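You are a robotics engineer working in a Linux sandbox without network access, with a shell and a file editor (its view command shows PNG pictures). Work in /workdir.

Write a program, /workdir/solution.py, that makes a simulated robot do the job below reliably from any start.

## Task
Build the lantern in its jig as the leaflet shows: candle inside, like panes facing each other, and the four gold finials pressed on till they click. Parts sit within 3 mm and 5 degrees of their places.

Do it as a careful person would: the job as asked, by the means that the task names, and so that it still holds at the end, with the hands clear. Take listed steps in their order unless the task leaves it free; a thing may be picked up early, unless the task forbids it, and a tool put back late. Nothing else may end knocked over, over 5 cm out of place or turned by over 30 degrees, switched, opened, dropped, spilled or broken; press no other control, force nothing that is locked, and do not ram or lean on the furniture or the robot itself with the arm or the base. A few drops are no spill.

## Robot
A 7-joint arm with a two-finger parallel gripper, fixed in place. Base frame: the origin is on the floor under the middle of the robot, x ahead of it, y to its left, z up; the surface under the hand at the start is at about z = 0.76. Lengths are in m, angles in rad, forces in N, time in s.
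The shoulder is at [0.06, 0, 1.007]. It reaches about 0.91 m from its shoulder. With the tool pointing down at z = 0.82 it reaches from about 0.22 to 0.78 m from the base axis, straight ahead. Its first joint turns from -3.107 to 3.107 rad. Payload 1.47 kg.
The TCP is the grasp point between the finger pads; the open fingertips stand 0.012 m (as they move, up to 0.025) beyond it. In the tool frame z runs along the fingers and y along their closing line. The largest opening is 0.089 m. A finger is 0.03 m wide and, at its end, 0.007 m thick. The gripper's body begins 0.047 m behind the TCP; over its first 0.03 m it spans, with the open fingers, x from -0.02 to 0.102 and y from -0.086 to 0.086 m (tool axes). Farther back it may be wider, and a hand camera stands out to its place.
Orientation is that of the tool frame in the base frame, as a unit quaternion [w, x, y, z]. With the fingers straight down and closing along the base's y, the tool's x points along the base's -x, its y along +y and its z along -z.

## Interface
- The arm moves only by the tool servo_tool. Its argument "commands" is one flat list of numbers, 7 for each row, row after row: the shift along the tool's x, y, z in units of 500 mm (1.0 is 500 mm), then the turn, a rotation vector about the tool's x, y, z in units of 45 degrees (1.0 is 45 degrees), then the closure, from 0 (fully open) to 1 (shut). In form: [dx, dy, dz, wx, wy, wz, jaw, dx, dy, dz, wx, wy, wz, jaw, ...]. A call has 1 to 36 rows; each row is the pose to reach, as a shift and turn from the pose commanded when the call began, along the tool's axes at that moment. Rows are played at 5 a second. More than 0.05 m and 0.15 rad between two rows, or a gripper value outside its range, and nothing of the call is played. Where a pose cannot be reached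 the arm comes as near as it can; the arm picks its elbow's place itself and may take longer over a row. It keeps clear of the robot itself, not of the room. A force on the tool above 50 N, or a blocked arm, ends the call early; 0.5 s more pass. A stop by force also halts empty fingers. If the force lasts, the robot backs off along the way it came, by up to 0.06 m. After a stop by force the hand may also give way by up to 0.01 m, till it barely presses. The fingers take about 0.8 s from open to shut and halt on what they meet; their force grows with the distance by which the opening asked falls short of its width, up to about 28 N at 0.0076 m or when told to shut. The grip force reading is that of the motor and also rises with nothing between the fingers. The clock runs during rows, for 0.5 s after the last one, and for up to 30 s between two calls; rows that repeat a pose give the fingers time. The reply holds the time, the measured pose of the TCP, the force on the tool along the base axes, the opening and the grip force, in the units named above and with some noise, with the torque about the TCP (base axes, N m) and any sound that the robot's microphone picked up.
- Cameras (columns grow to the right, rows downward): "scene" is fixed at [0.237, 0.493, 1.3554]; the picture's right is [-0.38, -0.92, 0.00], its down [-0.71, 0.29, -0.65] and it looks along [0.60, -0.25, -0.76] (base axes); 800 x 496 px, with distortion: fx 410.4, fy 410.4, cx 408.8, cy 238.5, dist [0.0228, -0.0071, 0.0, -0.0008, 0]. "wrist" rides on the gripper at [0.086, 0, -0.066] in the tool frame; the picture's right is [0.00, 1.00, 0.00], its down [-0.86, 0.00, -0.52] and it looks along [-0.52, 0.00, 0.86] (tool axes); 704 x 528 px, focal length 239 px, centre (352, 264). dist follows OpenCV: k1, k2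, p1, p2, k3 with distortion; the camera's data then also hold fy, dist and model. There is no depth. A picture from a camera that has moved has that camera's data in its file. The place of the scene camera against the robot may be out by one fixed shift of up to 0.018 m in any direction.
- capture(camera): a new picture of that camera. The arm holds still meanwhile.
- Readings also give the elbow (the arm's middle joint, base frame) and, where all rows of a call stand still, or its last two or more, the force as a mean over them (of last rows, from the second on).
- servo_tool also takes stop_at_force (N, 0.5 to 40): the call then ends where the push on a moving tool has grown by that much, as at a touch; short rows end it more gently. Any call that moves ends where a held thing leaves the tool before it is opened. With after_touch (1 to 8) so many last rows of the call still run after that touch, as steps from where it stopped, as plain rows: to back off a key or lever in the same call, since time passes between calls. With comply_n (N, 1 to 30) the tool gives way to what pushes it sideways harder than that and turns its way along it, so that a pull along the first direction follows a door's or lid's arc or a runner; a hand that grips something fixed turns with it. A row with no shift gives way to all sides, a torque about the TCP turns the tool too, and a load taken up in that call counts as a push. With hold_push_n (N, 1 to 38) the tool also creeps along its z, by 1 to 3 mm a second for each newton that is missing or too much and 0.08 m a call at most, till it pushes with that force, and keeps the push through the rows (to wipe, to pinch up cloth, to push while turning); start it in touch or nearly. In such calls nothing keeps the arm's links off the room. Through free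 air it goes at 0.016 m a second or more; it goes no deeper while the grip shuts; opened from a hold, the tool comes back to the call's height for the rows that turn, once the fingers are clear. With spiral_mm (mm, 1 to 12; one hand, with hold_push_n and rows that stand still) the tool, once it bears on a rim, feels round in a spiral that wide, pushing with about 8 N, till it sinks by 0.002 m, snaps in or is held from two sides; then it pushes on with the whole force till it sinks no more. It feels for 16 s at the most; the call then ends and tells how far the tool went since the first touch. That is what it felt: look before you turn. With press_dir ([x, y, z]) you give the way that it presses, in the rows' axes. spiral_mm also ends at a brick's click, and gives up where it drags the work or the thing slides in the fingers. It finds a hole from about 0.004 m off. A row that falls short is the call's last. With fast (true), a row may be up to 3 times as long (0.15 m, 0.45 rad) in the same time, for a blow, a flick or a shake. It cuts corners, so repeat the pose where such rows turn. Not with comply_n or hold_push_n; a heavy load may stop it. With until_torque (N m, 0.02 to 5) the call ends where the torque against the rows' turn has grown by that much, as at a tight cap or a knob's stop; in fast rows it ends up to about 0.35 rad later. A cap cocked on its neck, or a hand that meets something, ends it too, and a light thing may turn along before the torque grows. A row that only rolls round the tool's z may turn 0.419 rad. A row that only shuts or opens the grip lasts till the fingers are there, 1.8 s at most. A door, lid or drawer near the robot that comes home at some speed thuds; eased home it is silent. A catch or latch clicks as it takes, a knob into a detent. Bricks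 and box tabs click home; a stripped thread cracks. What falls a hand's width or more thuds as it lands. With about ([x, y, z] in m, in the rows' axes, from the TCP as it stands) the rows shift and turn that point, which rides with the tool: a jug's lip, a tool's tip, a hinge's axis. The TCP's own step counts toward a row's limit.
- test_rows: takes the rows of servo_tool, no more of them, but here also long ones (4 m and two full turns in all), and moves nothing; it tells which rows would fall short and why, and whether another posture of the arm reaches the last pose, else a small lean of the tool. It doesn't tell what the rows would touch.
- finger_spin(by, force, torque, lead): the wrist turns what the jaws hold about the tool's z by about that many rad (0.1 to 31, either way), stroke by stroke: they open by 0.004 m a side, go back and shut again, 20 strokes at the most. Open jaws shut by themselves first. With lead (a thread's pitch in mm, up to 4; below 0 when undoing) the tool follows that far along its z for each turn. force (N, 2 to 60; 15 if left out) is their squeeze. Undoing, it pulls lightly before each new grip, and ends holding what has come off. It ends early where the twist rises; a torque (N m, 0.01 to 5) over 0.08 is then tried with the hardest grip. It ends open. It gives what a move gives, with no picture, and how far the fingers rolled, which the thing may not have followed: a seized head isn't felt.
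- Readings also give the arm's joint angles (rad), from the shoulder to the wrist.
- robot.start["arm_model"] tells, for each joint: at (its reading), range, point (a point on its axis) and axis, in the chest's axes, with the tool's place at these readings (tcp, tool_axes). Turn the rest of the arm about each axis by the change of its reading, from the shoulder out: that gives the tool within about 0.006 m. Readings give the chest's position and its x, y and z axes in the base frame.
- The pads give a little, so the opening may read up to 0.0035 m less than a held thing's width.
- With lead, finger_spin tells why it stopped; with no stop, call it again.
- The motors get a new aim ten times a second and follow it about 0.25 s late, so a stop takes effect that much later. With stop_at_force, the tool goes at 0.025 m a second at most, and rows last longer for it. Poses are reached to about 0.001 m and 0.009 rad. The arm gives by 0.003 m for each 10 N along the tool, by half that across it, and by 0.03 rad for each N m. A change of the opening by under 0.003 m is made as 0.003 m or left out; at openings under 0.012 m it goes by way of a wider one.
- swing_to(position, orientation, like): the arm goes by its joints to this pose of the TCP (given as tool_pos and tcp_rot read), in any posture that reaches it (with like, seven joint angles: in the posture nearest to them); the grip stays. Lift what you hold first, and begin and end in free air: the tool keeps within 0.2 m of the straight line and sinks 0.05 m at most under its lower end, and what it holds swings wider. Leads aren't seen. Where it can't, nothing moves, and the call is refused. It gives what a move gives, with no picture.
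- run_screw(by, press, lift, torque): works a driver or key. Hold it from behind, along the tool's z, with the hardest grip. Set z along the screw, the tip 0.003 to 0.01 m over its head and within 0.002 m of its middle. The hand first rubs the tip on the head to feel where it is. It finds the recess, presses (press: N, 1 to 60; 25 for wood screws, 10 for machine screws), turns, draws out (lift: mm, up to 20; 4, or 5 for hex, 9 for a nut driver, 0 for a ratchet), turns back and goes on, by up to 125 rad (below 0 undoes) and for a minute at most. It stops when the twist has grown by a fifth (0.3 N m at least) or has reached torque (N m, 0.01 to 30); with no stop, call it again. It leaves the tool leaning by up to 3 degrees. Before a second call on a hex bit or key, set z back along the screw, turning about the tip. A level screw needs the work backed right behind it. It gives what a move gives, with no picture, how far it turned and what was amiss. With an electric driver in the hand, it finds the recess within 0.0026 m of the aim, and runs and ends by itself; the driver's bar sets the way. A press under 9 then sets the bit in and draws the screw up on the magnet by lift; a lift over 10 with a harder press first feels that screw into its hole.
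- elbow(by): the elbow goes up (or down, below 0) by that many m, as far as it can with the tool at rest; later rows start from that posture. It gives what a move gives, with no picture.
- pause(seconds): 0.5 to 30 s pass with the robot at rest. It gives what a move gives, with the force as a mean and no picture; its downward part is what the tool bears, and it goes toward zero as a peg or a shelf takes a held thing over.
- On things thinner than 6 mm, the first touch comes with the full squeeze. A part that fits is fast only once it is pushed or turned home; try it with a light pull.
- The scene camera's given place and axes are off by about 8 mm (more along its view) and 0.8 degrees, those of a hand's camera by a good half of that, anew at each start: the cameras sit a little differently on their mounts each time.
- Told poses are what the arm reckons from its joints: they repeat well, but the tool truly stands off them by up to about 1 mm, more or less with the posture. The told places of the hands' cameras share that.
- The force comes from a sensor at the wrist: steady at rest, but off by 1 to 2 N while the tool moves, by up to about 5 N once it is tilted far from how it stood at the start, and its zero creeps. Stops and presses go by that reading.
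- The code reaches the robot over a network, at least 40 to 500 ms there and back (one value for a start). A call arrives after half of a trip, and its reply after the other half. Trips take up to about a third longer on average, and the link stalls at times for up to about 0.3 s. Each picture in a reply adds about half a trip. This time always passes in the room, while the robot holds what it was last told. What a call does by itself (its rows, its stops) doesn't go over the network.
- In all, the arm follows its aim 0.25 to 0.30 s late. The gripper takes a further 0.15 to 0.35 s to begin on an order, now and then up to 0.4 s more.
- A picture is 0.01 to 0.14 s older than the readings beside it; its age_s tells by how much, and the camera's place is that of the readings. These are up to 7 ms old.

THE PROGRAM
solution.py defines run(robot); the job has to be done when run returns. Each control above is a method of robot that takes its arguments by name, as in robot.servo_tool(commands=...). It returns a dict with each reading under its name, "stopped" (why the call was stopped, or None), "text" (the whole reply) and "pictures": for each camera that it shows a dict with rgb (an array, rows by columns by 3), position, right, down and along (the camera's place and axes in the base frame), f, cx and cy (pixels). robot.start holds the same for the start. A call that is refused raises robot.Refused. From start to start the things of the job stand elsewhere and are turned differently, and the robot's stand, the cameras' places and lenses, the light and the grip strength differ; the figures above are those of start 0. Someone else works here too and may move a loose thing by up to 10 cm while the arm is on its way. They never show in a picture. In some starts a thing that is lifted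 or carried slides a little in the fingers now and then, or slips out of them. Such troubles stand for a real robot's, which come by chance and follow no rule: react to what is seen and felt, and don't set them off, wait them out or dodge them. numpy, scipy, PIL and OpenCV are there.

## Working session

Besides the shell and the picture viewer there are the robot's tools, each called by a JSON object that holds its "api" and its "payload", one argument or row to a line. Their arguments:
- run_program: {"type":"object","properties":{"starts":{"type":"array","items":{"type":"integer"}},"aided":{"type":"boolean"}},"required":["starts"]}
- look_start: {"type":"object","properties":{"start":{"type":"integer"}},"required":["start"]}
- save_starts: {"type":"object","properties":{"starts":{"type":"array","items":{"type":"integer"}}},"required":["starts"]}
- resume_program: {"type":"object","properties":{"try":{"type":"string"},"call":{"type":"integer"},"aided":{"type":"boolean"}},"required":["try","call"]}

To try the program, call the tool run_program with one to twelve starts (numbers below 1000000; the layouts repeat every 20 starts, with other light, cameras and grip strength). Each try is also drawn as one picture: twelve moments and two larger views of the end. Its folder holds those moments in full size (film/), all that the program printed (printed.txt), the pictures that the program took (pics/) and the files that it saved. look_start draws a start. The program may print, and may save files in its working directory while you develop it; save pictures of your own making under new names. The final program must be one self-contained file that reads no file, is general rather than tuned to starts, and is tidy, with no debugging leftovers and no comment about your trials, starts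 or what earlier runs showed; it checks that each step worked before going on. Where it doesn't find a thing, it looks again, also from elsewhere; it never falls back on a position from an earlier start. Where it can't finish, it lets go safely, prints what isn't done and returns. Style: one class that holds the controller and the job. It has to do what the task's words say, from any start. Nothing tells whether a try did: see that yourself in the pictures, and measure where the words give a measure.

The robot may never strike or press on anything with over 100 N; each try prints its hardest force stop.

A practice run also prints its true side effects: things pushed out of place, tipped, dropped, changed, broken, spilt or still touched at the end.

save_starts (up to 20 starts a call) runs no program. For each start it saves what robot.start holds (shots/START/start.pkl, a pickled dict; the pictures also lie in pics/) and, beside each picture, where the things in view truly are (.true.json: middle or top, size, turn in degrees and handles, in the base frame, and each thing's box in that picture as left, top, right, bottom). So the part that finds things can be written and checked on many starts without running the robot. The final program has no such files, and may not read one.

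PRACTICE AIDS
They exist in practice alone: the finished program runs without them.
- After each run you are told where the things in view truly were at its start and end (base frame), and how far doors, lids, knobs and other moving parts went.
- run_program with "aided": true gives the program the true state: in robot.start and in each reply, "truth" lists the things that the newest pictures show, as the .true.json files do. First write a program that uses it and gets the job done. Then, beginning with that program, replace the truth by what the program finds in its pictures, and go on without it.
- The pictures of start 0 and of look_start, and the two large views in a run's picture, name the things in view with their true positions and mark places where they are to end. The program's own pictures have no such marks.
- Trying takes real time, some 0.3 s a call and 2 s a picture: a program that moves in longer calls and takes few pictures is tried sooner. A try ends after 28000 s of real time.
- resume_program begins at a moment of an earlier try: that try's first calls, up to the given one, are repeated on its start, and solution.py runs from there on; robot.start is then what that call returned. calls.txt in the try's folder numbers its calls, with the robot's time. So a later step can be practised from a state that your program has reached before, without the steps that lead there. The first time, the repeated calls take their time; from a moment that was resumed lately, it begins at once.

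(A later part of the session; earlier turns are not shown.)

{"api": "run_program", "payload": {
  "starts": [86,87,88,89,90,91],
  "aided": true
}}

```text
start 86: the program crashed; ended at 0 s after 0 calls; force stops 0; side effects: none; picture: runs/025_start86/film.png
truly, at the start (base frame, m): battery candle middle [0.495, 0.145, 0.832], turned -90.0 degrees; grooved post middle [0.535, 0.335, 0.866], turned -90.0 degrees; grooved post middle [0.535, 0.265, 0.866], turned -90.0 degrees; grooved post middle [0.61, 0.335, 0.866], turned -90.0 degrees; grooved post middle [0.61, 0.265, 0.866], turned -90.0 degrees; pink lantern pane middle [0.65, -0.205, 0.848], turned -90.0 degrees; blue lantern pane middle [0.65, -0.325, 0.848], turned -90.0 degrees; blue lantern pane middle [0.59, -0.205, 0.848], turned -90.0 degrees; pink lantern pane middle [0.59, -0.325, 0.848], turned -90.0 degrees; lantern top frame middle [0.615, 0.145, 0.83], turned -90.0 degrees; gilt finial middle [0.52, -0.17, 0.818], turned -90.0 degrees; gilt finial middle [0.52, -0.232, 0.818], turned -90.0 degrees; gilt finial middle [0.52, -0.294, 0.818], turned -90.0 degrees; gilt finial middle [0.52, -0.356, 0.818], turned -90.0 degrees; lantern foot middle [0.57, -0.03, 0.811], turned -90.0 degrees; lantern work board middle [0.57, -0.03, 0.792], turned -90.0 degrees
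truly, at the end (base frame, m): battery candle middle [0.495, 0.145, 0.832], turned -90.0 degrees; grooved post middle [0.535, 0.335, 0.866], turned -90.0 degrees; grooved post middle [0.535, 0.265, 0.866], turned -90.0 degrees; grooved post middle [0.61, 0.335, 0.866], turned -90.0 degrees; grooved post middle [0.61, 0.265, 0.866], turned -90.0 degrees; pink lantern pane middle [0.65, -0.205, 0.848], turned -90.0 degrees; blue lantern pane middle [0.65, -0.325, 0.848], turned -90.0 degrees; blue lantern pane middle [0.59, -0.205, 0.848], turned -90.0 degrees; pink lantern pane middle [0.59, -0.325, 0.848], turned -90.0 degrees; lantern top frame middle [0.615, 0.145, 0.83], turned -90.0 degrees; gilt finial middle [0.52, -0.17, 0.818], turned -90.0 degrees; gilt finial middle [0.52, -0.232, 0.818], turned -90.0 degrees; gilt finial middle [0.52, -0.294, 0.818], turned -90.0 degrees; gilt finial middle [0.52, -0.356, 0.818], turned -90.0 degrees; lantern foot middle [0.57, -0.03, 0.811], turned -90.0 degrees; lantern work board middle [0.57, -0.03, 0.792], turned -90.0 degrees
Traceback (most recent call last):
  File "solution.py", line 1428, in <module>
    _W = set(int(k) for k in _R.choice(14, 4, replace=False, p=np.array([1,2,2,2,2,3,3,3,3,1,2,2,2,2])/32))
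                             ~~~~~~~~~^^^^^^^^^^^^^^^^^^^^^^^^^^^^^^^^^^^^^^^^^^^^^^^^^^^^^^^^^^^^^^^^^^^^
  File "numpy/random/_generator.pyx", line 894, in numpy.random._generator.Generator.choice
ValueError: Probabilities do not sum to 1. See Notes section of docstring for more information.

start 87: the program crashed; ended at 0 s after 0 calls; force stops 0; side effects: none; picture: runs/025_start87/film.png
truly, at the start (base frame, m): battery candle middle [0.345, 0.245, 0.832], turned -90.0 degrees; grooved post middle [0.385, 0.435, 0.866], turned -90.0 degrees; grooved post middle [0.385, 0.365, 0.866], turned -90.0 degrees; grooved post middle [0.46, 0.435, 0.866], turned -90.0 degrees; grooved post middle [0.46, 0.365, 0.866], turned -90.0 degrees; pink lantern pane middle [0.5, -0.105, 0.848], turned -90.0 degrees; blue lantern pane middle [0.5, -0.225, 0.848], turned -90.0 degrees; blue lantern pane middle [0.44, -0.105, 0.848], turned -90.0 degrees; pink lantern pane middle [0.44, -0.225, 0.848], turned -90.0 degrees; lantern top frame middle [0.465, 0.245, 0.83], turned -90.0 degrees; gilt finial middle [0.37, -0.07, 0.818], turned -90.0 degrees; gilt finial middle [0.37, -0.132, 0.818], turned -90.0 degrees; gilt finial middle [0.37, -0.194, 0.818], turned -90.0 degrees; gilt finial middle [0.37, -0.256, 0.818], turned -90.0 degrees
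truly, at the end (base frame, m): battery candle middle [0.345, 0.245, 0.832], turned -90.0 degrees; grooved post middle [0.385, 0.435, 0.866], turned -90.0 degrees; grooved post middle [0.385, 0.365, 0.866], turned -90.0 degrees; grooved post middle [0.46, 0.435, 0.866], turned -90.0 degrees; grooved post middle [0.46, 0.365, 0.866], turned -90.0 degrees; pink lantern pane middle [0.5, -0.105, 0.848], turned -90.0 degrees; blue lantern pane middle [0.5, -0.225, 0.848], turned -90.0 degrees; blue lantern pane middle [0.44, -0.105, 0.848], turned -90.0 degrees; pink lantern pane middle [0.44, -0.225, 0.848], turned -90.0 degrees; lantern top frame middle [0.465, 0.245, 0.83], turned -90.0 degrees; gilt finial middle [0.37, -0.07, 0.818], turned -90.0 degrees; gilt finial middle [0.37, -0.132, 0.818], turned -90.0 degrees; gilt finial middle [0.37, -0.194, 0.818], turned -90.0 degrees; gilt finial middle [0.37, -0.256, 0.818], turned -90.0 degrees
Traceback (most recent call last):
  File "solution.py", line 1428, in <module>
    _W = set(int(k) for k in _R.choice(14, 4, replace=False, p=np.array([1,2,2,2,2,3,3,3,3,1,2,2,2,2])/32))
                             ~~~~~~~~~^^^^^^^^^^^^^^^^^^^^^^^^^^^^^^^^^^^^^^^^^^^^^^^^^^^^^^^^^^^^^^^^^^^^
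  File "numpy/random/_generator.pyx", line 894, in numpy.random._generator.Generator.choice
ValueError: Probabilities do not sum to 1. See Notes section of docstring for more information.

start 88: the program crashed; ended at 0 s after 0 calls; force stops 0; side effects: none; picture: runs/025_start88/film.png
truly, at the start (base frame, m): battery candle middle [0.445, 0.295, 0.832], turned -90.0 degrees; grooved post middle [0.485, 0.485, 0.866], turned -90.0 degrees; grooved post middle [0.485, 0.415, 0.866], turned -90.0 degrees; grooved post middle [0.56, 0.485, 0.866], turned -90.0 degrees; grooved post middle [0.56, 0.415, 0.866], turned -90.0 degrees; pink lantern pane middle [0.6, -0.055, 0.848], turned -90.0 degrees; blue lantern pane middle [0.6, -0.175, 0.848], turned -90.0 degrees; blue lantern pane middle [0.54, -0.055, 0.848], turned -90.0 degrees; pink lantern pane middle [0.54, -0.175, 0.848], turned -90.0 degrees; lantern top frame middle [0.565, 0.295, 0.83], turned -90.0 degrees; gilt finial middle [0.47, -0.02, 0.818], turned -90.0 degrees; gilt finial middle [0.47, -0.082, 0.818], turned -90.0 degrees; gilt finial middle [0.47, -0.144, 0.818], turned -90.0 degrees; gilt finial middle [0.47, -0.206, 0.818], turned -90.0 degrees; lantern foot middle [0.52, 0.12, 0.811], turned -90.0 degrees
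truly, at the end (base frame, m): battery candle middle [0.445, 0.295, 0.832], turned -90.0 degrees; grooved post middle [0.485, 0.485, 0.866], turned -90.0 degrees; grooved post middle [0.485, 0.415, 0.866], turned -90.0 degrees; grooved post middle [0.56, 0.485, 0.866], turned -90.0 degrees; grooved post middle [0.56, 0.415, 0.866], turned -90.0 degrees; pink lantern pane middle [0.6, -0.055, 0.848], turned -90.0 degrees; blue lantern pane middle [0.6, -0.175, 0.848], turned -90.0 degrees; blue lantern pane middle [0.54, -0.055, 0.848], turned -90.0 degrees; pink lantern pane middle [0.54, -0.175, 0.848], turned -90.0 degrees; lantern top frame middle [0.565, 0.295, 0.83], turned -90.0 degrees; gilt finial middle [0.47, -0.02, 0.818], turned -90.0 degrees; gilt finial middle [0.47, -0.082, 0.818], turned -90.0 degrees; gilt finial middle [0.47, -0.144, 0.818], turned -90.0 degrees; gilt finial middle [0.47, -0.206, 0.818], turned -90.0 degrees; lantern foot middle [0.52, 0.12, 0.811], turned -90.0 degrees
Traceback (most recent call last):
  File "solution.py", line 1428, in <module>
    _W = set(int(k) for k in _R.choice(14, 4, replace=False, p=np.array([1,2,2,2,2,3,3,3,3,1,2,2,2,2])/32))
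                             ~~~~~~~~~^^^^^^^^^^^^^^^^^^^^^^^^^^^^^^^^^^^^^^^^^^^^^^^^^^^^^^^^^^^^^^^^^^^^
  File "numpy/random/_generator.pyx", line 894, in numpy.random._generator.Generator.choice
ValueError: Probabilities do not sum to 1. See Notes section of docstring for more information.

start 89: the program crashed; ended at 0 s after 0 calls; force stops 0; side effects: none; picture: runs/025_start89/film.png
truly, at the start (base frame, m): battery candle middle [0.345, 0.195, 0.832], turned -90.0 degrees; grooved post middle [0.385, 0.385, 0.866], turned -90.0 degrees; grooved post middle [0.385, 0.315, 0.866], turned -90.0 degrees; grooved post middle [0.46, 0.385, 0.866], turned -90.0 degrees; grooved post middle [0.46, 0.315, 0.866], turned -90.0 degrees; pink lantern pane middle [0.5, -0.155, 0.848], turned -90.0 degrees; blue lantern pane middle [0.5, -0.275, 0.848], turned -90.0 degrees; blue lantern pane middle [0.44, -0.155, 0.848], turned -90.0 degrees; pink lantern pane middle [0.44, -0.275, 0.848], turned -90.0 degrees; lantern top frame middle [0.465, 0.195, 0.83], turned -90.0 degrees; gilt finial middle [0.37, -0.12, 0.818], turned -90.0 degrees; gilt finial middle [0.37, -0.182, 0.818], turned -90.0 degrees; gilt finial middle [0.37, -0.244, 0.818], turned -90.0 degrees; gilt finial middle [0.37, -0.306, 0.818], turned -90.0 degrees; lantern foot middle [0.42, 0.02, 0.811], turned -90.0 degrees; lantern work board middle [0.42, 0.02, 0.792], turned -90.0 degrees
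truly, at the end (base frame, m): battery candle middle [0.345, 0.195, 0.832], turned -90.0 degrees; grooved post middle [0.385, 0.385, 0.866], turned -90.0 degrees; grooved post middle [0.385, 0.315, 0.866], turned -90.0 degrees; grooved post middle [0.46, 0.385, 0.866], turned -90.0 degrees; grooved post middle [0.46, 0.315, 0.866], turned -90.0 degrees; pink lantern pane middle [0.5, -0.155, 0.848], turned -90.0 degrees; blue lantern pane middle [0.5, -0.275, 0.848], turned -90.0 degrees; blue lantern pane middle [0.44, -0.155, 0.848], turned -90.0 degrees; pink lantern pane middle [0.44, -0.275, 0.848], turned -90.0 degrees; lantern top frame middle [0.465, 0.195, 0.83], turned -90.0 degrees; gilt finial middle [0.37, -0.12, 0.818], turned -90.0 degrees; gilt finial middle [0.37, -0.182, 0.818], turned -90.0 degrees; gilt finial middle [0.37, -0.244, 0.818], turned -90.0 degrees; gilt finial middle [0.37, -0.306, 0.818], turned -90.0 degrees; lantern foot middle [0.42, 0.02, 0.811], turned -90.0 degrees; lantern work board middle [0.42, 0.02, 0.792], turned -90.0 degrees
Traceback (most recent call last):
  File "solution.py", line 1428, in <module>
    _W = set(int(k) for k in _R.choice(14, 4, replace=False, p=np.array([1,2,2,2,2,3,3,3,3,1,2,2,2,2])/32))
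                             ~~~~~~~~~^^^^^^^^^^^^^^^^^^^^^^^^^^^^^^^^^^^^^^^^^^^^^^^^^^^^^^^^^^^^^^^^^^^^
  File "numpy/random/_generator.pyx", line 894, in numpy.random._generator.Generator.choice
ValueError: Probabilities do not sum to 1. See Notes section of docstring for more information.

start 90: the program crashed; ended at 0 s after 0 calls; force stops 0; side effects: none; picture: runs/025_start90/film.png
truly, at the start (base frame, m): battery candle middle [0.495, 0.295, 0.832], turned -90.0 degrees; grooved post middle [0.535, 0.485, 0.866], turned -90.0 degrees; grooved post middle [0.535, 0.415, 0.866], turned -90.0 degrees; grooved post middle [0.61, 0.485, 0.866], turned -90.0 degrees; grooved post middle [0.61, 0.415, 0.866], turned -90.0 degrees; pink lantern pane middle [0.65, -0.055, 0.848], turned -90.0 degrees; blue lantern pane middle [0.65, -0.175, 0.848], turned -90.0 degrees; blue lantern pane middle [0.59, -0.055, 0.848], turned -90.0 degrees; pink lantern pane middle [0.59, -0.175, 0.848], turned -90.0 degrees; lantern top frame middle [0.615, 0.295, 0.83], turned -90.0 degrees; gilt finial middle [0.52, -0.02, 0.818], turned -90.0 degrees; gilt finial middle [0.52, -0.082, 0.818], turned -90.0 degrees; gilt finial middle [0.52, -0.144, 0.818], turned -90.0 degrees; gilt finial middle [0.52, -0.206, 0.818], turned -90.0 degrees; lantern foot middle [0.57, 0.12, 0.811], turned -90.0 degrees; lantern work board middle [0.57, 0.12, 0.792], turned -90.0 degrees
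truly, at the end (base frame, m): battery candle middle [0.495, 0.295, 0.832], turned -90.0 degrees; grooved post middle [0.535, 0.485, 0.866], turned -90.0 degrees; grooved post middle [0.535, 0.415, 0.866], turned -90.0 degrees; grooved post middle [0.61, 0.485, 0.866], turned -90.0 degrees; grooved post middle [0.61, 0.415, 0.866], turned -90.0 degrees; pink lantern pane middle [0.65, -0.055, 0.848], turned -90.0 degrees; blue lantern pane middle [0.65, -0.175, 0.848], turned -90.0 degrees; blue lantern pane middle [0.59, -0.055, 0.848], turned -90.0 degrees; pink lantern pane middle [0.59, -0.175, 0.848], turned -90.0 degrees; lantern top frame middle [0.615, 0.295, 0.83], turned -90.0 degrees; gilt finial middle [0.52, -0.02, 0.818], turned -90.0 degrees; gilt finial middle [0.52, -0.082, 0.818], turned -90.0 degrees; gilt finial middle [0.52, -0.144, 0.818], turned -90.0 degrees; gilt finial middle [0.52, -0.206, 0.818], turned -90.0 degrees; lantern foot middle [0.57, 0.12, 0.811], turned -90.0 degrees; lantern work board middle [0.57, 0.12, 0.792], turned -90.0 degrees
Traceback (most recent call last):
  File "solution.py", line 1428, in <module>
    _W = set(int(k) for k in _R.choice(14, 4, replace=False, p=np.array([1,2,2,2,2,3,3,3,3,1,2,2,2,2])/32))
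                             ~~~~~~~~~^^^^^^^^^^^^^^^^^^^^^^^^^^^^^^^^^^^^^^^^^^^^^^^^^^^^^^^^^^^^^^^^^^^^
  File "numpy/random/_generator.pyx", line 894, in numpy.random._generator.Generator.choice
ValueError: Probabilities do not sum to 1. See Notes section of docstring for more information.

start 91: the program crashed; ended at 0 s after 0 calls; force stops 0; side effects: none; picture: runs/025_start91/film.png
truly, at the start (base frame, m): battery candle middle [0.395, 0.145, 0.832], turned -90.0 degrees; grooved post middle [0.435, 0.335, 0.866], turned -90.0 degrees; grooved post middle [0.435, 0.265, 0.866], turned -90.0 degrees; grooved post middle [0.51, 0.335, 0.866], turned -90.0 degrees; grooved post middle [0.51, 0.265, 0.866], turned -90.0 degrees; pink lantern pane middle [0.55, -0.205, 0.848], turned -90.0 degrees; blue lantern pane middle [0.55, -0.325, 0.848], turned -90.0 degrees; blue lantern pane middle [0.49, -0.205, 0.848], turned -90.0 degrees; pink lantern pane middle [0.49, -0.325, 0.848], turned -90.0 degrees; lantern top frame middle [0.515, 0.145, 0.83], turned -90.0 degrees; gilt finial middle [0.42, -0.17, 0.818], turned -90.0 degrees; gilt finial middle [0.42, -0.232, 0.818], turned -90.0 degrees; gilt finial middle [0.42, -0.294, 0.818], turned -90.0 degrees; gilt finial middle [0.42, -0.356, 0.818], turned -90.0 degrees; lantern foot middle [0.47, -0.03, 0.811], turned -90.0 degrees; lantern work board middle [0.47, -0.03, 0.792], turned -90.0 degrees
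truly, at the end (base frame, m): battery candle middle [0.395, 0.145, 0.832], turned -90.0 degrees; grooved post middle [0.435, 0.335, 0.866], turned -90.0 degrees; grooved post middle [0.435, 0.265, 0.866], turned -90.0 degrees; grooved post middle [0.51, 0.335, 0.866], turned -90.0 degrees; grooved post middle [0.51, 0.265, 0.866], turned -90.0 degrees; pink lantern pane middle [0.55, -0.205, 0.848], turned -90.0 degrees; blue lantern pane middle [0.55, -0.325, 0.848], turned -90.0 degrees; blue lantern pane middle [0.49, -0.205, 0.848], turned -90.0 degrees; pink lantern pane middle [0.49, -0.325, 0.848], turned -90.0 degrees; lantern top frame middle [0.515, 0.145, 0.83], turned -90.0 degrees; gilt finial middle [0.42, -0.17, 0.818], turned -90.0 degrees; gilt finial middle [0.42, -0.232, 0.818], turned -90.0 degrees; gilt finial middle [0.42, -0.294, 0.818], turned -90.0 degrees; gilt finial middle [0.42, -0.356, 0.818], turned -90.0 degrees; lantern foot middle [0.47, -0.03, 0.811], turned -90.0 degrees; lantern work board middle [0.47, -0.03, 0.792], turned -90.0 degrees
Traceback (most recent call last):
  File "solution.py", line 1428, in <module>
    _W = set(int(k) for k in _R.choice(14, 4, replace=False, p=np.array([1,2,2,2,2,3,3,3,3,1,2,2,2,2])/32))
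                             ~~~~~~~~~^^^^^^^^^^^^^^^^^^^^^^^^^^^^^^^^^^^^^^^^^^^^^^^^^^^^^^^^^^^^^^^^^^^^
  File "numpy/random/_generator.pyx", line 894, in numpy.random._generator.Generator.choice
ValueError: Probabilities do not sum to 1. See Notes section of docstring for more information.
```

```bash
cd /workdir && cat mk.sh && cat part_drop.py && wc -l part_a.py part_b.py && cat dg.sh
```

```text
#!/bin/bash
cd /workdir; if [ "$1" = final ]; then cat part_a.py part_b.py > solution.py; else cat part_a.py part_b.py part_dev.py ${1:-part_main.py} > solution.py; fi
(cd /tmp && python -c "import runpy; runpy.run_path('/workdir/solution.py')['run']") && wc -l solution.py
import os as _os
_R = np.random.default_rng(int.from_bytes(_os.urandom(4), 'little'))
_W = set(int(k) for k in _R.choice(14, 4, replace=False, p=np.array([1,2,2,2,2,3,3,3,3,1,2,2,2,2])/32))
_cross = LanternBuilder.cross
def _dcross(b, goal):
    step = 14 - len(b.steps_left)
    if b.load and step in _W and apart(goal, b.tool) > .02:
        _W.discard(step)
        a, z = b.overhead(b.tool, goal), b.overhead(goal, b.tool)
        across = straight_path(a, z, .01); k = int(_R.uniform(.12, .95) * len(across))
        b.move(a); b.move(across[k])
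        b.opening = min(b.load.width + .008, FULL_OPENING); b.play([b.tool] * 8); b.opening = 0; b.play([b.tool] * 4)
        _log(f'DROP step {step} {b.load.shape.name} at {carry(inverse(b.foot), b.tool[:3, 3]) * 1e3}')
        b.check_grip()
    _cross(b, goal)
LanternBuilder.cross = _dcross
def _main(b):
    try:
        b.find_foot(); b.list_parts()
        while b.steps_left and (_W or any(askew(p.pose) for p in b.loose)):
            shape = b.steps_left[0][0]
            try:
                b.mount(*b.steps_left[0])
            except GiveUp as e:
                _log('RESULT fail', shape.name, e)
                b.let_go()
                if shape in (FRAME, POST): break
                lost = [p for p in b.loose if p.shape is shape and askew(p.pose)]
                for p in lost: b.loose.remove(p); b.holders += list(p.boxes)
            b.steps_left.pop(0)
    except (GiveUp, Mishap) as e: print('stop', e)
  697 part_a.py
  648 part_b.py
 1345 total
for d in runs/$1_start*; do echo "== $d"; grep "DROP\|RESULT\|FALLEN\|NO PLAN\|examine\|>>>\|set_down\|!!!\|STUCK\|Traceback" $d/log.txt | grep -v "snap None\|thud None" | uniq | cut -c1-${2:-150}; done
```

```bash
cd /workdir && cat part_a.py
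```

```text
"""Builds the papered lantern: candle, posts, panes, top frame and finials, in the leaflet's order.

The hand camera is first calibrated on the lantern's foot. Every part is then found by its colour, measured by
fitting its outline, measured again in the fingers, lined up over its place and lowered by touch.
"""
from collections import Counter
from dataclasses import dataclass, replace
from functools import cached_property, lru_cache
from itertools import product
from types import SimpleNamespace

import cv2
import numpy as np
from scipy.ndimage import gaussian_filter1d
from scipy.optimize import least_squares
from scipy.spatial.transform import Rotation

MM = 0.001
DEG = np.pi / 180
QUARTER = np.pi / 2


# ---------------------------------------------------------------------------------------------- geometry

def pose(position=(0, 0, 0), turn=(0, 0, 0)):
    """A 4 x 4 pose from a position and a rotation vector."""
    matrix = np.eye(4)
    matrix[:3, :3] = Rotation.from_rotvec(turn).as_matrix()
    matrix[:3, 3] = position
    return matrix


def upright(position, yaw):
    return pose(position, (0, 0, yaw))


def shifted(matrix, by):
    return pose(by) @ matrix


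def raised(matrix, by):
    return shifted(matrix, (0, 0, by))


def at_height(matrix, z):
    return raised(matrix, z - matrix[2, 3])


def inverse(matrix):
    return np.linalg.inv(matrix)


def carry(matrix, points):
    return np.asarray(points) @ matrix[:3, :3].T + matrix[:3, 3]


def rotvec(matrix):
    return Rotation.from_matrix(matrix[:3, :3]).as_rotvec()


def heading(matrix):
    return np.arctan2(matrix[1, 0], matrix[0, 0])


def tilt(matrix):
    return np.arccos(np.clip(matrix[2, 2], -1, 1))


def askew(matrix):
    return tilt(matrix) > 1 * DEG


def apart(first, second):
    return np.linalg.norm(first[:3, 3] - second[:3, 3])


def unit(vectors):
    return vectors / np.maximum(np.linalg.norm(vectors, axis=-1, keepdims=True), 1e-12)


def grid(*axes):
    return np.stack(np.meshgrid(*axes, indexing="ij"), -1).reshape(-1, len(axes))


def box(x, y, z):
    """The corners of a box with these half widths in x and y and this span in z, all in mm."""
    return grid((-x, x), (-y, y), z) * MM


def box_round(points):
    return grid(*zip(points.min(0), points.max(0)))


def clearance(firsts, seconds):
    """The least gap between any of the first boxes and any of the second, along the axis that parts them best."""
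    first, second = np.broadcast_arrays(np.asarray(firsts)[:, None], np.asarray(seconds))
    edges = np.concatenate([corners[:, :, (4, 2, 1)] - corners[:, :, :1] for corners in (first, second)], 2)
    crossed = np.cross(edges[:, :, (0, 0, 0, 1, 1, 1, 2, 2, 2)], edges[:, :, (3, 4, 5) * 3])
    axes = unit(np.concatenate([edges, crossed], 2)).swapaxes(2, 3)
    between = (first - second).mean(2, keepdims=True)
    return (np.abs(between @ axes).sum(2) - np.abs(edges @ axes).sum(2) / 2).max(2).min()


def lathe(*profile):
    """Points on a round body given as (radius, height) pairs in mm."""
    angle = np.arange(32) * np.pi / 16
    return np.array([(r * np.cos(a), r * np.sin(a), z) for r, z in profile for a in angle]) * MM


def square_rim(centre, half, count, hole=False):
    """Points on a level square's edges with their normals, which point away from the material."""
    along = np.linspace(-1, 1, count + 2)[1:-1]
    side = np.array([(half, u * half, 0, 1, 0, 0) for u in along])
    turns = [pose(turn=(0, 0, k * QUARTER)) for k in range(4)]
    points = np.vstack([carry(turn, side[:, :3]) for turn in turns])
    normals = np.vstack([carry(turn, side[:, 3:]) for turn in turns])
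    return np.hstack([(points + centre) * MM, -normals if hole else normals])


def round_hole(centre, radius, count):
    normals = np.array([(np.cos(a), np.sin(a), 0) for a in np.arange(count) * 2 * np.pi / count])
    return np.hstack([(radius * normals + centre) * MM, -normals])


# ---------------------------------------------------------------------------------------------- the kit
# A part's origin is the middle of the face that it stands on; the foot's is the middle of its top. The fingers
# close along a part's y.

CORNERS = np.array([(48, 48, 0), (48, -48, 0), (-48, 48, 0), (-48, -48, 0)])
FOOT_RIM = np.vstack([square_rim((0, 0, 0), 65, 16)] + [square_rim(c, 5.5, 3, hole=True) for c in CORNERS])
FRAME_RIM = np.vstack([square_rim((0, 0, 8), 65, 16)] + [round_hole(c + (0, 0, 8), 5.7, 12) for c in CORNERS])
PANE_RIM = np.array([(x * MM, side * 1.5 * MM, 96 * MM, 0, side, 0) for x in range(-33, 34, 6) for side in (-1, 1)])
WAX = lathe((19, 0), (19, 45), (18, 46))
FLAME = lathe((1.5, 47), (2.9, 51.3), (3.2, 52.8), (2.7, 56), (0.6, 63.5))
SHAFT = box(8, 8, (0, 100))
PIN = lathe((5, 100), (5, 107), (3, 116), (1.6, 118))
TENON = box(5, 5, (-13, 0))
SHEET = np.vstack([box(39, 1.5, (0,)), box(43, 1.5, (4, 96))])
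HANDLE = box(45, 7, (8, 44))
CAP = lathe((8.2, 1.5), (9, 2.5), (9, 14.5), (8.3, 17.2), (6.4, 19.5), (3.4, 21), (0.5, 21.5))
BOARD_LEVEL, TABLE_LEVEL = -22 * MM, -62 * MM


@dataclass(eq=False)
class Shape:
    """One kind of part: how it looks and how it is handled."""
    name: str
    colour: str                 # the colour of its body
    solids: list                # convex pieces that together hold the part: the body, then what stands on it
    outlines: tuple = ()        # (colour, convex piece) pairs whose outline shows in pictures
    rim: np.ndarray = None      # the edges of a bright, level top
    probes: np.ndarray = None   # points that show the body's colour from every side
    turns: int = 4              # in how many turns about the upright it fits its place
    rest: float = 0.0           # the level at which it waits, from the foot's top
    holder: np.ndarray = None   # a box round what it waits in
    grip: float = 0.0           # the height of the TCP over its origin
    hold: tuple = ()            # the heights between which it can be held when it has fallen
    width: float = 0.0          # its width between the fingers
    entry: float = 0.0          # how far above its place it begins to engage
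    leeway: float = 0.0         # how high it may stand and still be in
    hover: float = 12 * MM      # the gap under it while it is lined up
    skirt: float = -1.0         # the height up to which shade or a holder spoils its outline

    @cached_property
    def boxes(self):
        return np.array([box_round(solid) for solid in self.solids])

    @cached_property
    def ways(self):
        """The turns in which it fits its place."""
        return [upright((0, 0, 0), 2 * np.pi * k / self.turns) for k in range(self.turns)]

    @property
    def middle(self):
        """The middle of its body."""
        return self.boxes[0].mean(0)

    @property
    def upended(self):
        """The turn that swaps its body's ends."""
        return pose(2 * self.middle, (np.pi, 0, 0))

    @property
    def hang(self):
        """How far it reaches below the TCP."""
        return self.grip - self.boxes[..., 2].min()


ROUND = 12
BENCH = Shape("board and table", "", [box(125, 400, (-62, -22)), box(1000, 1000, (-200, -62))])
FOOT = Shape("foot", "white", [box(73, 73, (-22, -6)), box(65, 65, (-22, 0))], rim=FOOT_RIM)
CANDLE = Shape("candle", "cream", [WAX, FLAME], [("cream", WAX), ("gold", FLAME)],
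               probes=grid((-11, 11), (-11, 11), (24, 44)) * MM, turns=ROUND, rest=BOARD_LEVEL, grip=36 * MM,
               hold=(2 * MM, 44 * MM), width=38 * MM, entry=6 * MM, leeway=3.5 * MM, skirt=5 * MM)
POST = Shape("post", "teal", [SHAFT, PIN, TENON], [("teal", SHAFT)],
             probes=grid((-4, 4), (-4, 4), (5, 35, 65, 90)) * MM, rest=-8 * MM, holder=box(18, 18, (-14, 0)),
             grip=86 * MM, hold=(2 * MM, 98 * MM), width=16 * MM, entry=13 * MM, leeway=6 * MM)
PINK, BLUE = (Shape(colour + " pane", colour, [SHEET], [(colour, SHEET)],
                    probes=grid((-39, -13, 13, 39), (0,), (32, 52, 72, 90)) * MM, turns=2, rest=BOARD_LEVEL,
                    holder=box(36, 10, (0, 24)), grip=80 * MM, hold=(5 * MM, 95 * MM), width=3 * MM, entry=100 * MM,
                    leeway=80 * MM, hover=35 * MM, skirt=40 * MM)
              for colour in ("pink", "blue"))
PANES = PINK, BLUE
FRAME = Shape("top frame", "white", [box(65, 65, (0, 8)), HANDLE], rim=FRAME_RIM, turns=2, rest=-14 * MM,
              holder=box(36, 55, (-8, 0)), grip=39 * MM, hold=(28 * MM, 43 * MM), width=14 * MM, entry=18 * MM,
              leeway=4.5 * MM)
FINIAL = Shape("finial", "gold", [CAP], [("gold", CAP)], probes=grid((-4, 4), (-4, 4), (9, 16)) * MM, turns=ROUND,
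               rest=-14 * MM, holder=box(5, 5, (-8, 10)), grip=30 * MM, hold=(3 * MM, 16 * MM), width=18 * MM,
               entry=10 * MM, leeway=5 * MM)

# The leaflet's steps: each part with its place on the foot, whose x points away from the robot.
STEPS = ([(CANDLE, upright((0, 0, -6 * MM), 0))]
         + [(POST, upright(corner * MM, 0)) for corner in CORNERS]
         + [(PINK, upright((48 * MM, 0, 0), QUARTER)), (BLUE, upright((0, 48 * MM, 0), 0)),
            (BLUE, upright((0, -48 * MM, 0), 0)), (PINK, upright((-48 * MM, 0, 0), QUARTER))]
         + [(FRAME, upright((0, 0, 100 * MM), QUARTER))]
         + [(FINIAL, upright((corner + (0, 0, 108)) * MM, 0)) for corner in CORNERS])

# Colours as spans of log(red / green), log(blue / green) and brightness, all against the foot's white.
COLOURS = {
    "white": ((-0.08, 0.08), (-0.12, 0.1), (0.4, 1.6)),
    "teal": ((-3.0, -0.27), (-0.25, 0.3), (0.05, 0.8)),
    "gold": ((-0.05, 0.7), (-4.0, -0.58), (0.08, 1.5)),
    "cream": ((-0.06, 0.125), (-0.55, -0.1), (0.22, 1.5)),
    "pink": ((0.04, 0.8), (-0.035, 0.22), (0.15, 1.5)),
    "blue": ((-0.5, 0.0), (0.06, 0.7), (0.15, 1.5)),
}
BOARD_COLOUR = np.array((0.544, 0.445, 0.369))


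# ---------------------------------------------------------------------------------------------- the robot

MOUNT = pose((0.0864, 0, -0.0657), (0, -31.12 * DEG, 0)) @ pose(turn=(0, 0, QUARTER))
FULL_OPENING = 0.0887
SHOULDER = np.array([0.06, 0, 1.007])
FULL_STRETCH = 0.63


def hand(position, yaw, lean=0.0):
    """A tool pose with the fingers down, the camera toward yaw and the fingers leant toward the camera's side."""
    return upright(position, yaw) @ pose(turn=(0, -lean, 0)) @ pose(turn=(np.pi, 0, 0))


def bearing(tool):
    """A tool pose's yaw, told by the fingers' closing line so that it holds at any lean."""
    return np.arctan2(tool[0, 1], -tool[1, 1])


def backed_off(tool, by):
    return tool @ pose((0, 0, -by))


def told_pose(reading):
    w, x, y, z = reading["tcp_rot"]
    return pose(reading["tool_pos"], Rotation.from_quat((x, y, z, w)).as_rotvec())


def quaternion(tool):
    return np.roll(Rotation.from_matrix(tool[:3, :3]).as_quat(), 1).tolist()


def stretch(tool):
    """How far the wrist has to be from the shoulder for this tool pose."""
    offset = carry(tool, (0, 0, -0.247)) - SHOULDER
    along = offset @ tool[:3, 2]
    return np.hypot(np.linalg.norm(np.cross(offset, tool[:3, 2])) - 0.076, along)


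def straight_path(start, goal, step):
    """Poses on the way to the goal; the turn about the upright never passes through the wrist's limit."""
    swing = bearing(goal) - bearing(start)
    lean = rotvec(inverse(start) @ upright((0, 0, 0), -swing) @ goal)
    shift = goal[:3, 3] - start[:3, 3]
    count = int(max(np.linalg.norm(shift) / step, (abs(swing) + np.linalg.norm(lean)) / 0.13)) + 1
    path = []
    for share in np.arange(1, count + 1) / count:
        path.append(upright((0, 0, 0), share * swing) @ start @ pose(turn=share * lean))
        path[-1][:3, 3] = start[:3, 3] + share * shift
    return path


@lru_cache
def hand_boxes(opening, shut):
    """Boxes round the fingers as they go from one opening to the other, then round the body and the wrist."""
    inner, half, tip = shut / 2 / MM, opening / 2 / MM, finger_reach(shut) / MM
    fingers = [((-wide, wide), (side * inner, side * (half + thick)), span) for wide, thick, span in (
        (15, 8, (tip - 12, tip)), (15, 13, (tip - 36, tip - 12)), (17, 24, (tip - 52, tip - 36)),
        (17, 44, (-77, tip - 52))) for side in (-1, 1)]
    body = [((-20, 110), (-55, 55), (-77, -47)), ((-75, 110), (-55, 55), (-130, -77)),
            ((-50, 50), (-50, 50), (-280, -130))]
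    return np.array([grid(*spans) for spans in fingers + body]) * MM


def finger_reach(opening):
    """How far the fingertips stand beyond the TCP."""
    return np.interp(opening, (0, 0.018, 0.044, 0.07, FULL_OPENING), (0.0255, 0.0253, 0.0232, 0.018, 0.012))


def finger_solids(opening):
    """Convex pieces round both fingers and their links, in the tool frame."""
    tip, half = finger_reach(opening), opening / 2
    rings = ((0.009, tip), (0.015, tip - 0.03), (0.022, tip - 0.048), (0.045, tip - 0.062), (0.045, -0.06))
    pieces = []
    for side in (-1, 1):
        levels = [grid((-0.017, 0.017), (side * half, side * (half + thick)), (z,)) for thick, z in rings]
        pieces += [np.vstack(pair) for pair in zip(levels, levels[1:])]
    return pieces


# ---------------------------------------------------------------------------------------------- pictures

def make_picture(data, correction, opening, white):
    told = np.eye(4)
    told[:3, :3] = Rotation.from_matrix(np.column_stack([data["right"], data["down"], data["along"]])).as_matrix()
    told[:3, 3] = data["position"]
    return SimpleNamespace(
        rgb=cv2.GaussianBlur(data["rgb"].astype(np.float32), (0, 0), 0.6), told=told, camera=told @ correction,
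        tool=told @ inverse(MOUNT), f=data["f"], centre=np.array([data["cx"], data["cy"]]) - 0.5,
        opening=opening, white=white, tints={})


def project(picture, points, camera=None):
    camera = picture.camera if camera is None else camera
    local = (points - camera[:3, 3]) @ camera[:3, :3]
    return picture.f * local[..., :2] / np.maximum(local[..., 2:], 0.01) + picture.centre


def read(image, pixels):
    """Bilinear values of an image at these pixels; beyond its border they are zero."""
    flat = pixels.reshape(-1, 2).astype(np.float32)
    rows = -(-len(flat) // 1024)
    values = cv2.remap(image, np.resize(flat, (rows, 1024, 2)), None, cv2.INTER_LINEAR)
    return values.reshape(rows * 1024, -1)[:len(flat)].reshape(pixels.shape[:-1] + image.shape[2:])


def tint(picture, colour):
    """How well each pixel matches one of the kit's colours, from 0 to 1."""
    if colour not in picture.tints:
        rgb = (cv2.GaussianBlur(picture.rgb, (0, 0), 0.6) + 2) / picture.white
        measures = np.log(rgb[..., 0] / rgb[..., 1]), np.log(rgb[..., 2] / rgb[..., 1]), rgb.mean(2)
        match = 1.0
        for measure, (low, high) in zip(measures, COLOURS[colour]):
            match = match * np.clip(np.minimum(measure - low, high - measure) / 0.06 + 0.5, 0, 1)
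        picture.tints[colour] = match.astype(np.float32)
    return picture.tints[colour]


def paint(mask, picture, solid, value):
    """Fills the pixels of the mask that a convex solid (base frame) covers in the picture."""
< truncated lines 350-413 >
... MM * np.cross(outward, (0, 0, 1)))) - pixels
    across = project(picture, carry(placed, points + 0.1 * MM * outward)) - pixels
    normals = unit(along[:, ::-1] * (1, -1))
    return normals * np.sign((normals * across).sum(1, keepdims=True))


def find_edges(picture, pixels, normals, colour, reach):
    """Searches along each normal for where the colour (or, with none, the brightness) ends."""
    offsets = np.arange(-reach - 2, reach + 2.01, 0.25)
    line = pixels[:, None] + offsets[:, None] * normals[:, None]
    beside = (normals[:, ::-1] * (0.7, -0.7))[:, None]
    profile = sum(read(picture.rgb, line + k * beside) for k in (-1, 0, 1)) / 3
    slope = 4 * gaussian_filter1d(profile, 2.5, axis=1, order=1)
    if colour is None:
        steepness = score = -slope.mean(2)
        least = 6.0
    else:
        match = read(tint(picture, colour), line)
        steepness = np.sqrt((slope ** 2).mean(2))
        score = np.sqrt(steepness) * (np.roll(match, 7, 1) - np.roll(match, -7, 1))
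        least = 0.55
    peaks = (steepness >= np.roll(steepness, 1, 1)) & (steepness > np.roll(steepness, -1, 1))
    score = score * peaks * (np.abs(offsets) <= reach)
    best = np.argmax(score / (1 + 0.5 * (offsets / reach) ** 2), 1).clip(1, len(offsets) - 2)
    rows = np.arange(len(best))
    before, top, after = (steepness[rows, best + k] for k in (-1, 0, 1))
    offset = offsets[best] + 0.125 * np.clip((before - after) / np.minimum(before - 2 * top + after, -1e-6), -2, 2)
    return pixels + offset[:, None] * normals, score[rows, best] > least


def match_edges(picture, mask, shape, placed, reach):
    """Pairs a shape's visible edge points with edges in the picture; also tells how many were looked for."""
    groups = [(colour,) + outline(picture, placed, solid) for colour, solid in shape.outlines]
    if shape.rim is not None:
        groups.append((None, shape.rim[:, :3], rim_normals(picture, placed, shape.rim)))
    pairs, sought = [], 0
    for colour, points, normals in groups:
        pixels = project(picture, carry(placed, points))
        seen = (read(mask, pixels) > 0.5) & (points[:, 2] > shape.skirt)
        if seen.any():
            edges, found = find_edges(picture, pixels[seen], normals[seen], colour, reach)
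            pairs.append(np.hstack([points[seen], edges, normals[seen]])[found])
            sought += seen.sum()
    return np.vstack(pairs) if pairs else np.zeros((0, 7)), sought


def edge_errors(picture, pairs, placed, camera=None):
    return ((project(picture, carry(placed, pairs[:, :3]), camera) - pairs[:, 3:5]) * pairs[:, 5:]).sum(1)


def soften(errors, scale):
    """Turns errors into ones whose squares grow only slowly for outliers."""
    return np.sign(errors) * scale * np.sqrt(np.log1p((errors / scale) ** 2))


def fit_shape(views, shape, guess, spread, axes=None, reaches=(8, 4, 2)):
    """Fits a shape's pose to (picture, mask) views.

    spread gives the expected error of the guess: three shifts and three turns, along and about the axes (the
    guess's own, if none are given). The result also tells what share of the visible outline was matched.
    """
    axes = guess if axes is None else axes
    spread, local = np.asarray(spread, float), inverse(axes) @ guess
    free = np.flatnonzero(spread)

    def place(values):
        change = np.zeros(6)
        change[free] = values[:-1] * spread[free]
        return axes @ pose(change[:3], change[3:]) @ local

    def errors(values):
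        placed = place(values)
        return np.concatenate([edge_errors(view[0], pairs, placed) + 0.3 * values[-1]
                               for view, (pairs, _) in zip(views, matches)])

    values = np.zeros(len(free) + 1)
    for reach in reaches:
        matches = [match_edges(picture, mask, shape, place(values), reach) for picture, mask in views]
        values = least_squares(lambda v: np.r_[soften(errors(v), max(0.5, reach / 3)) / 0.5, v], values,
                               method="lm", max_nfev=100).x
    matched = int((np.abs(errors(values)) < 1).sum())
    sought = sum(count for _, count in matches)
    return SimpleNamespace(pose=place(values), matched=matched, share=matched / max(sought, 1))


def best_fit(fits):
    return max(fits, key=lambda fit: fit.matched)


def fit_camera(pictures, foot):
    """The hand camera's offset from its told place and the foot's pose, from many pictures of the foot."""
    spread = np.array([8 * MM] * 3 + [1 * DEG] * 3 + [20 * MM] * 3 + [5 * DEG, 0.4])

    def unpack(values):
        v = values * spread
        return pose(v[:3], v[3:6]), foot @ upright(v[6:9], v[9]), v[10]

    def errors(values):
        correction, placed, bias = unpack(values)
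        return np.concatenate([edge_errors(picture, pairs, placed, picture.told @ correction) + bias
                               for picture, (pairs, _) in zip(pictures, matches)])

    values = np.zeros(len(spread))
    masks = [clear_view(picture, margin=10) for picture in pictures]
    for reach in (36, 26, 18, 10, 6, 3, 2, 2):
        correction, placed, _ = unpack(values)
        for picture in pictures:
            picture.camera = picture.told @ correction
        matches = [match_edges(picture, mask, FOOT, placed, reach) for picture, mask in zip(pictures, masks)]
        values = least_squares(lambda v: np.r_[soften(errors(v), max(0.4, reach / 4)) / 0.4, v], values,
                               method="lm", max_nfev=200).x
    correction, placed, _ = unpack(values)
    share = (np.abs(errors(values)) < 1).sum() / max(sum(count for _, count in matches), 1)
    return correction, placed, share


def measure_white(pictures, foot):
    """The foot's colour; where the pictures are too bright to show it, it is reckoned from the board's."""
    def median(points):
        colours = [read(picture.rgb, project(picture, carry(foot, points))) for picture in pictures]
        return np.median(np.vstack(colours), 0)

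    white = median(grid((-0.035, 0.035), np.linspace(-0.035, 0.035, 9), (0,)))
    board = median(grid(np.linspace(-0.08, 0.08, 17), (-0.095, 0.095), (BOARD_LEVEL,)))
    return white if white.max() < 245 else board / BOARD_COLOUR


def find_plate(picture, z, bore):
    """The likeliest pose of a white plate with four corner holes and a middle hole of radius bore, and its score."""
    xs, ys = np.arange(0.1, 0.9, 2 * MM), np.arange(-0.7, 0.7, 2 * MM)
    plan = read(picture.rgb.mean(2), project(picture, grid(xs, ys, (z,)))).reshape(len(xs), len(ys))
    span = np.arange(-52, 53) * 2.0
    best = 0.0, np.eye(4)
    for yaw in np.arange(-45, 45, 3) * DEG:
        local = np.abs(carry(upright((0, 0, 0), -yaw), grid(span, span, (0,)))[:, :2]).reshape(len(span), -1, 2)
        white = (local.max(2) < 65) & (np.abs(local - 48).max(2) > 5.5) & (np.linalg.norm(local, axis=2) >= bore)
        weights = (local.max(2) < 72) / (local.max(2) < 72).sum()
        pattern = white - (weights * white).sum()
        pattern /= np.sqrt((weights * pattern ** 2).sum())
        variance = cv2.filter2D(plan ** 2, -1, weights) - cv2.filter2D(plan, -1, weights) ** 2
        scores = cv2.filter2D(plan, -1, weights * pattern) / np.sqrt(np.maximum(variance, 100))
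        row, column = np.unravel_index(scores.argmax(), scores.shape)
        if scores[row, column] > best[0]:
            best = scores[row, column], upright((xs[row], ys[column], z), yaw)
    return best


def along_handle(pictures, frame):
    """The frame's pose, turned so that its x runs along the handle, which shows white across the middle hole."""
    def contrast(placed):
        hole = carry(placed, lathe(*[(radius, 8) for radius in range(6, 30, 3)]))
        total = 0.0
        for picture in pictures:
            pixels = project(picture, hole)
            hidden = 1 - read(clear_view(picture, [carry(placed, HANDLE)], margin=0), pixels)
            total += np.cov(hidden, read(picture.rgb.mean(2), pixels))[0, 1]
        return total

    return max((frame, frame @ upright((0, 0, 0), QUARTER)), key=contrast)


def colour_peaks(views, shape, foot):
    """Poses on and round the board at which a waiting part of this shape would show its colour best."""
    places = grid(np.arange(-0.225, 0.226, 3 * MM), np.arange(-0.5, 0.501, 3 * MM), (shape.rest,))
    places = carry(foot, places[np.abs(places[:, :2]).max(1) > 0.075])
    matches = [tint(picture, shape.colour) * mask for picture, mask in views]
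    matches = [match - cv2.blur(match, (121, 121)) for match in matches]
    peaks = []
    for yaw in heading(foot) + np.array((0, QUARTER) if shape.turns == 2 else (0,)):
        probes = carry(upright((0, 0, 0), yaw), shape.probes)
        scores = [np.mean([read(match, project(picture, places + probe)) for probe in probes], 0)
                  for (picture, _), match in zip(views, matches)]
        scores = np.sort(scores, 0)[-3:].mean(0)
        for _ in range(8):
            best = scores.argmax()
            if scores[best] < 0.3:
                break
            peaks.append(upright(places[best], yaw))
            scores[np.linalg.norm(places - places[best], axis=1) < 0.03] = 0
    return peaks


def standing_spread(shape, shift):
    """The spread for fitting a part that stands upright at a known level."""
    return shift, shift, 0, 0, 0, 0 if shape.turns == ROUND else shift / 0.06


def fit_standing(views, shape, guess):
    """Fits the outline of a part that stands upright at the guess, or near it where its colour shows."""
    guesses = [guess] if shape is FRAME else [guess, climb(views, shape, guess, (8 * MM, 8 * MM, 0, 0, 0, 0))]
    return best_fit(fit_shape(views, shape, start, standing_spread(shape, 5 * MM)) for start in guesses)


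def find_parts(views, shape, foot):
    """Poses of the parts of this shape that stand waiting, the surest first."""
    pictures = [picture for picture, _ in views]
    if shape is FRAME:
        plates = [find_plate(picture, foot[2, 3] + shape.rest + 8 * MM, 31) for picture in pictures]
        guesses = [raised(plate, -8 * MM) for score, plate in plates if score > 0.5 and apart(plate, foot) > 0.1]
    else:
        guesses = colour_peaks(views, shape, foot)
    found = []
    for fit in sorted((fit_standing(views, shape, guess) for guess in guesses), key=lambda fit: -fit.share):
        if fit.share > 0.4 and all(apart(fit.pose, other) > 0.03 for other in found):
            found.append(along_handle(pictures, fit.pose) if shape is FRAME else fit.pose)
    return found


def colour_spots(views, shape, foot):
    """The places, on, over and round the board, at which the views agree best on this shape's colour."""
    places = carry(foot, grid(np.arange(-170, 280, 6), np.arange(-540, 541, 6), np.arange(-56, 130, 8)) * MM)
    shown = seen = 0
    for picture, mask in views:
        match, pixels = tint(picture, shape.colour) * mask, project(picture, places)
        shown += read(cv2.GaussianBlur(match, (0, 0), 2) - cv2.blur(match, (121, 121)), pixels)
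        seen += read(mask, pixels)
    scores, spots = shown / (seen + 1), []
    while len(spots) < 3 and scores.max() > 0.3:
        near = np.linalg.norm(places - places[scores.argmax()], axis=1) < 0.08
        spots.append(places[near & (scores > 0.85 * scores.max())].mean(0))
        scores[near] = 0
    return spots


def breed_pose(views, shape, spot, by_area):
    """A rough pose of a body near this spot, any way up: random poses are kept and varied by the colour they meet.

    With by_area, a pose counts the more the larger it shows, so that a flat body isn't taken to stand on edge.
    """
    random, count = np.random.default_rng(0), 2000
    corners = shape.solids[0] - shape.middle
    probes = np.vstack([scale * corners[::len(corners) // 24 + 1] for scale in (0.6, 0.9)])
    evidence = [cv2.GaussianBlur((tint(picture, shape.colour) - 0.4) * mask, (0, 0), 2) for picture, mask in views]
    turns, places = Rotation.random(count, random_state=0), spot + random.normal(0, 0.015, (count, 3))
    for noise in 0.85 ** np.arange(20):
        points, scores = places[:, None] + probes @ turns.as_matrix().transpose(0, 2, 1), 0
        for (picture, _), image in zip(views, evidence):
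            pixels = project(picture, points)
            extent = pixels - pixels.mean(1, keepdims=True)
            area = np.sqrt(np.abs(np.linalg.det(extent.transpose(0, 2, 1) @ extent)))
            scores += read(image, pixels).mean(1) * (area / area.mean() if by_area else 1)
        kept = np.resize(np.argsort(-scores)[:count // 10], count)
        turns = Rotation.from_rotvec(random.normal(0, 0.25 * noise, (count, 3))) * turns[kept]
        places = places[kept] + random.normal(0, 0.008 * noise, (count, 3))
    return pose(places[0], turns[0].as_rotvec()) @ pose(-shape.middle)


def fit_fallen(views, shape, spot):
    """Fits a part that has fallen near this spot, trying each turn in which its body looks much the same."""
    middle, size = shape.middle, np.ptp(shape.solids[0], axis=0)
    if shape is FRAME:      # it can only be taken with its handle up
        guesses = [upright(spot, yaw) for yaw in np.arange(0, 90, 15) * DEG]
    else:
        turns = {tuple(turn.apply((0, 0, 1)).round()): turn.as_rotvec() for turn in Rotation.create_group("O")
                 if np.allclose(np.abs(turn.apply(size)), size, rtol=0.25, atol=0)}
        roughs = [breed_pose(views, shape, spot, by_area) for by_area in (False, True)]
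        guesses = [rough @ pose(middle, turn) @ pose(-middle) for rough in roughs for turn in turns.values()]
    spread, whole = (3 * MM,) * 3 + (6 * DEG,) * 3, replace(shape, skirt=-1.0)
    guesses = [climb(views, shape, guess, spread, middle) for guess in guesses]
    return best_fit(fit_shape(views, whole, guess, spread, guess @ pose(middle)) for guess in guesses)


def sharpness(views, shape, placed):
    """How much the pictures change across the outlines of a shape's pieces."""
    total = 0.0
    for picture, _ in views:
        for solid in shape.solids:
            points, normals = outline(picture, placed, solid)
            pixels = project(picture, carry(placed, points))
            total += np.sqrt(np.abs(read(picture.rgb, pixels + normals) - read(picture.rgb, pixels - normals))).sum()
    return total


def settle_pose(views, shape, placed):
    """A fitted pose as it is best handled: its ends told apart, upright if it nearly is, a round part's y level."""
    if shape is FRAME:
        placed = along_handle([picture for picture, _ in views], placed)
    if shape is POST or shape in PANES:
        ways = placed, placed @ shape.upended
        placed = max(ways, key=lambda way: sharpness(views, shape, way) * (1 + 0.015 * way[2, 2]))
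    if tilt(placed) < (20 if shape.turns == ROUND else 2) * DEG:
        return upright(carry(placed, shape.middle) - shape.middle, heading(placed))
    if shape.turns == ROUND:
        return placed @ upright((0, 0, 0), np.arctan2(placed[2, 1], placed[2, 0]))
    return placed
```

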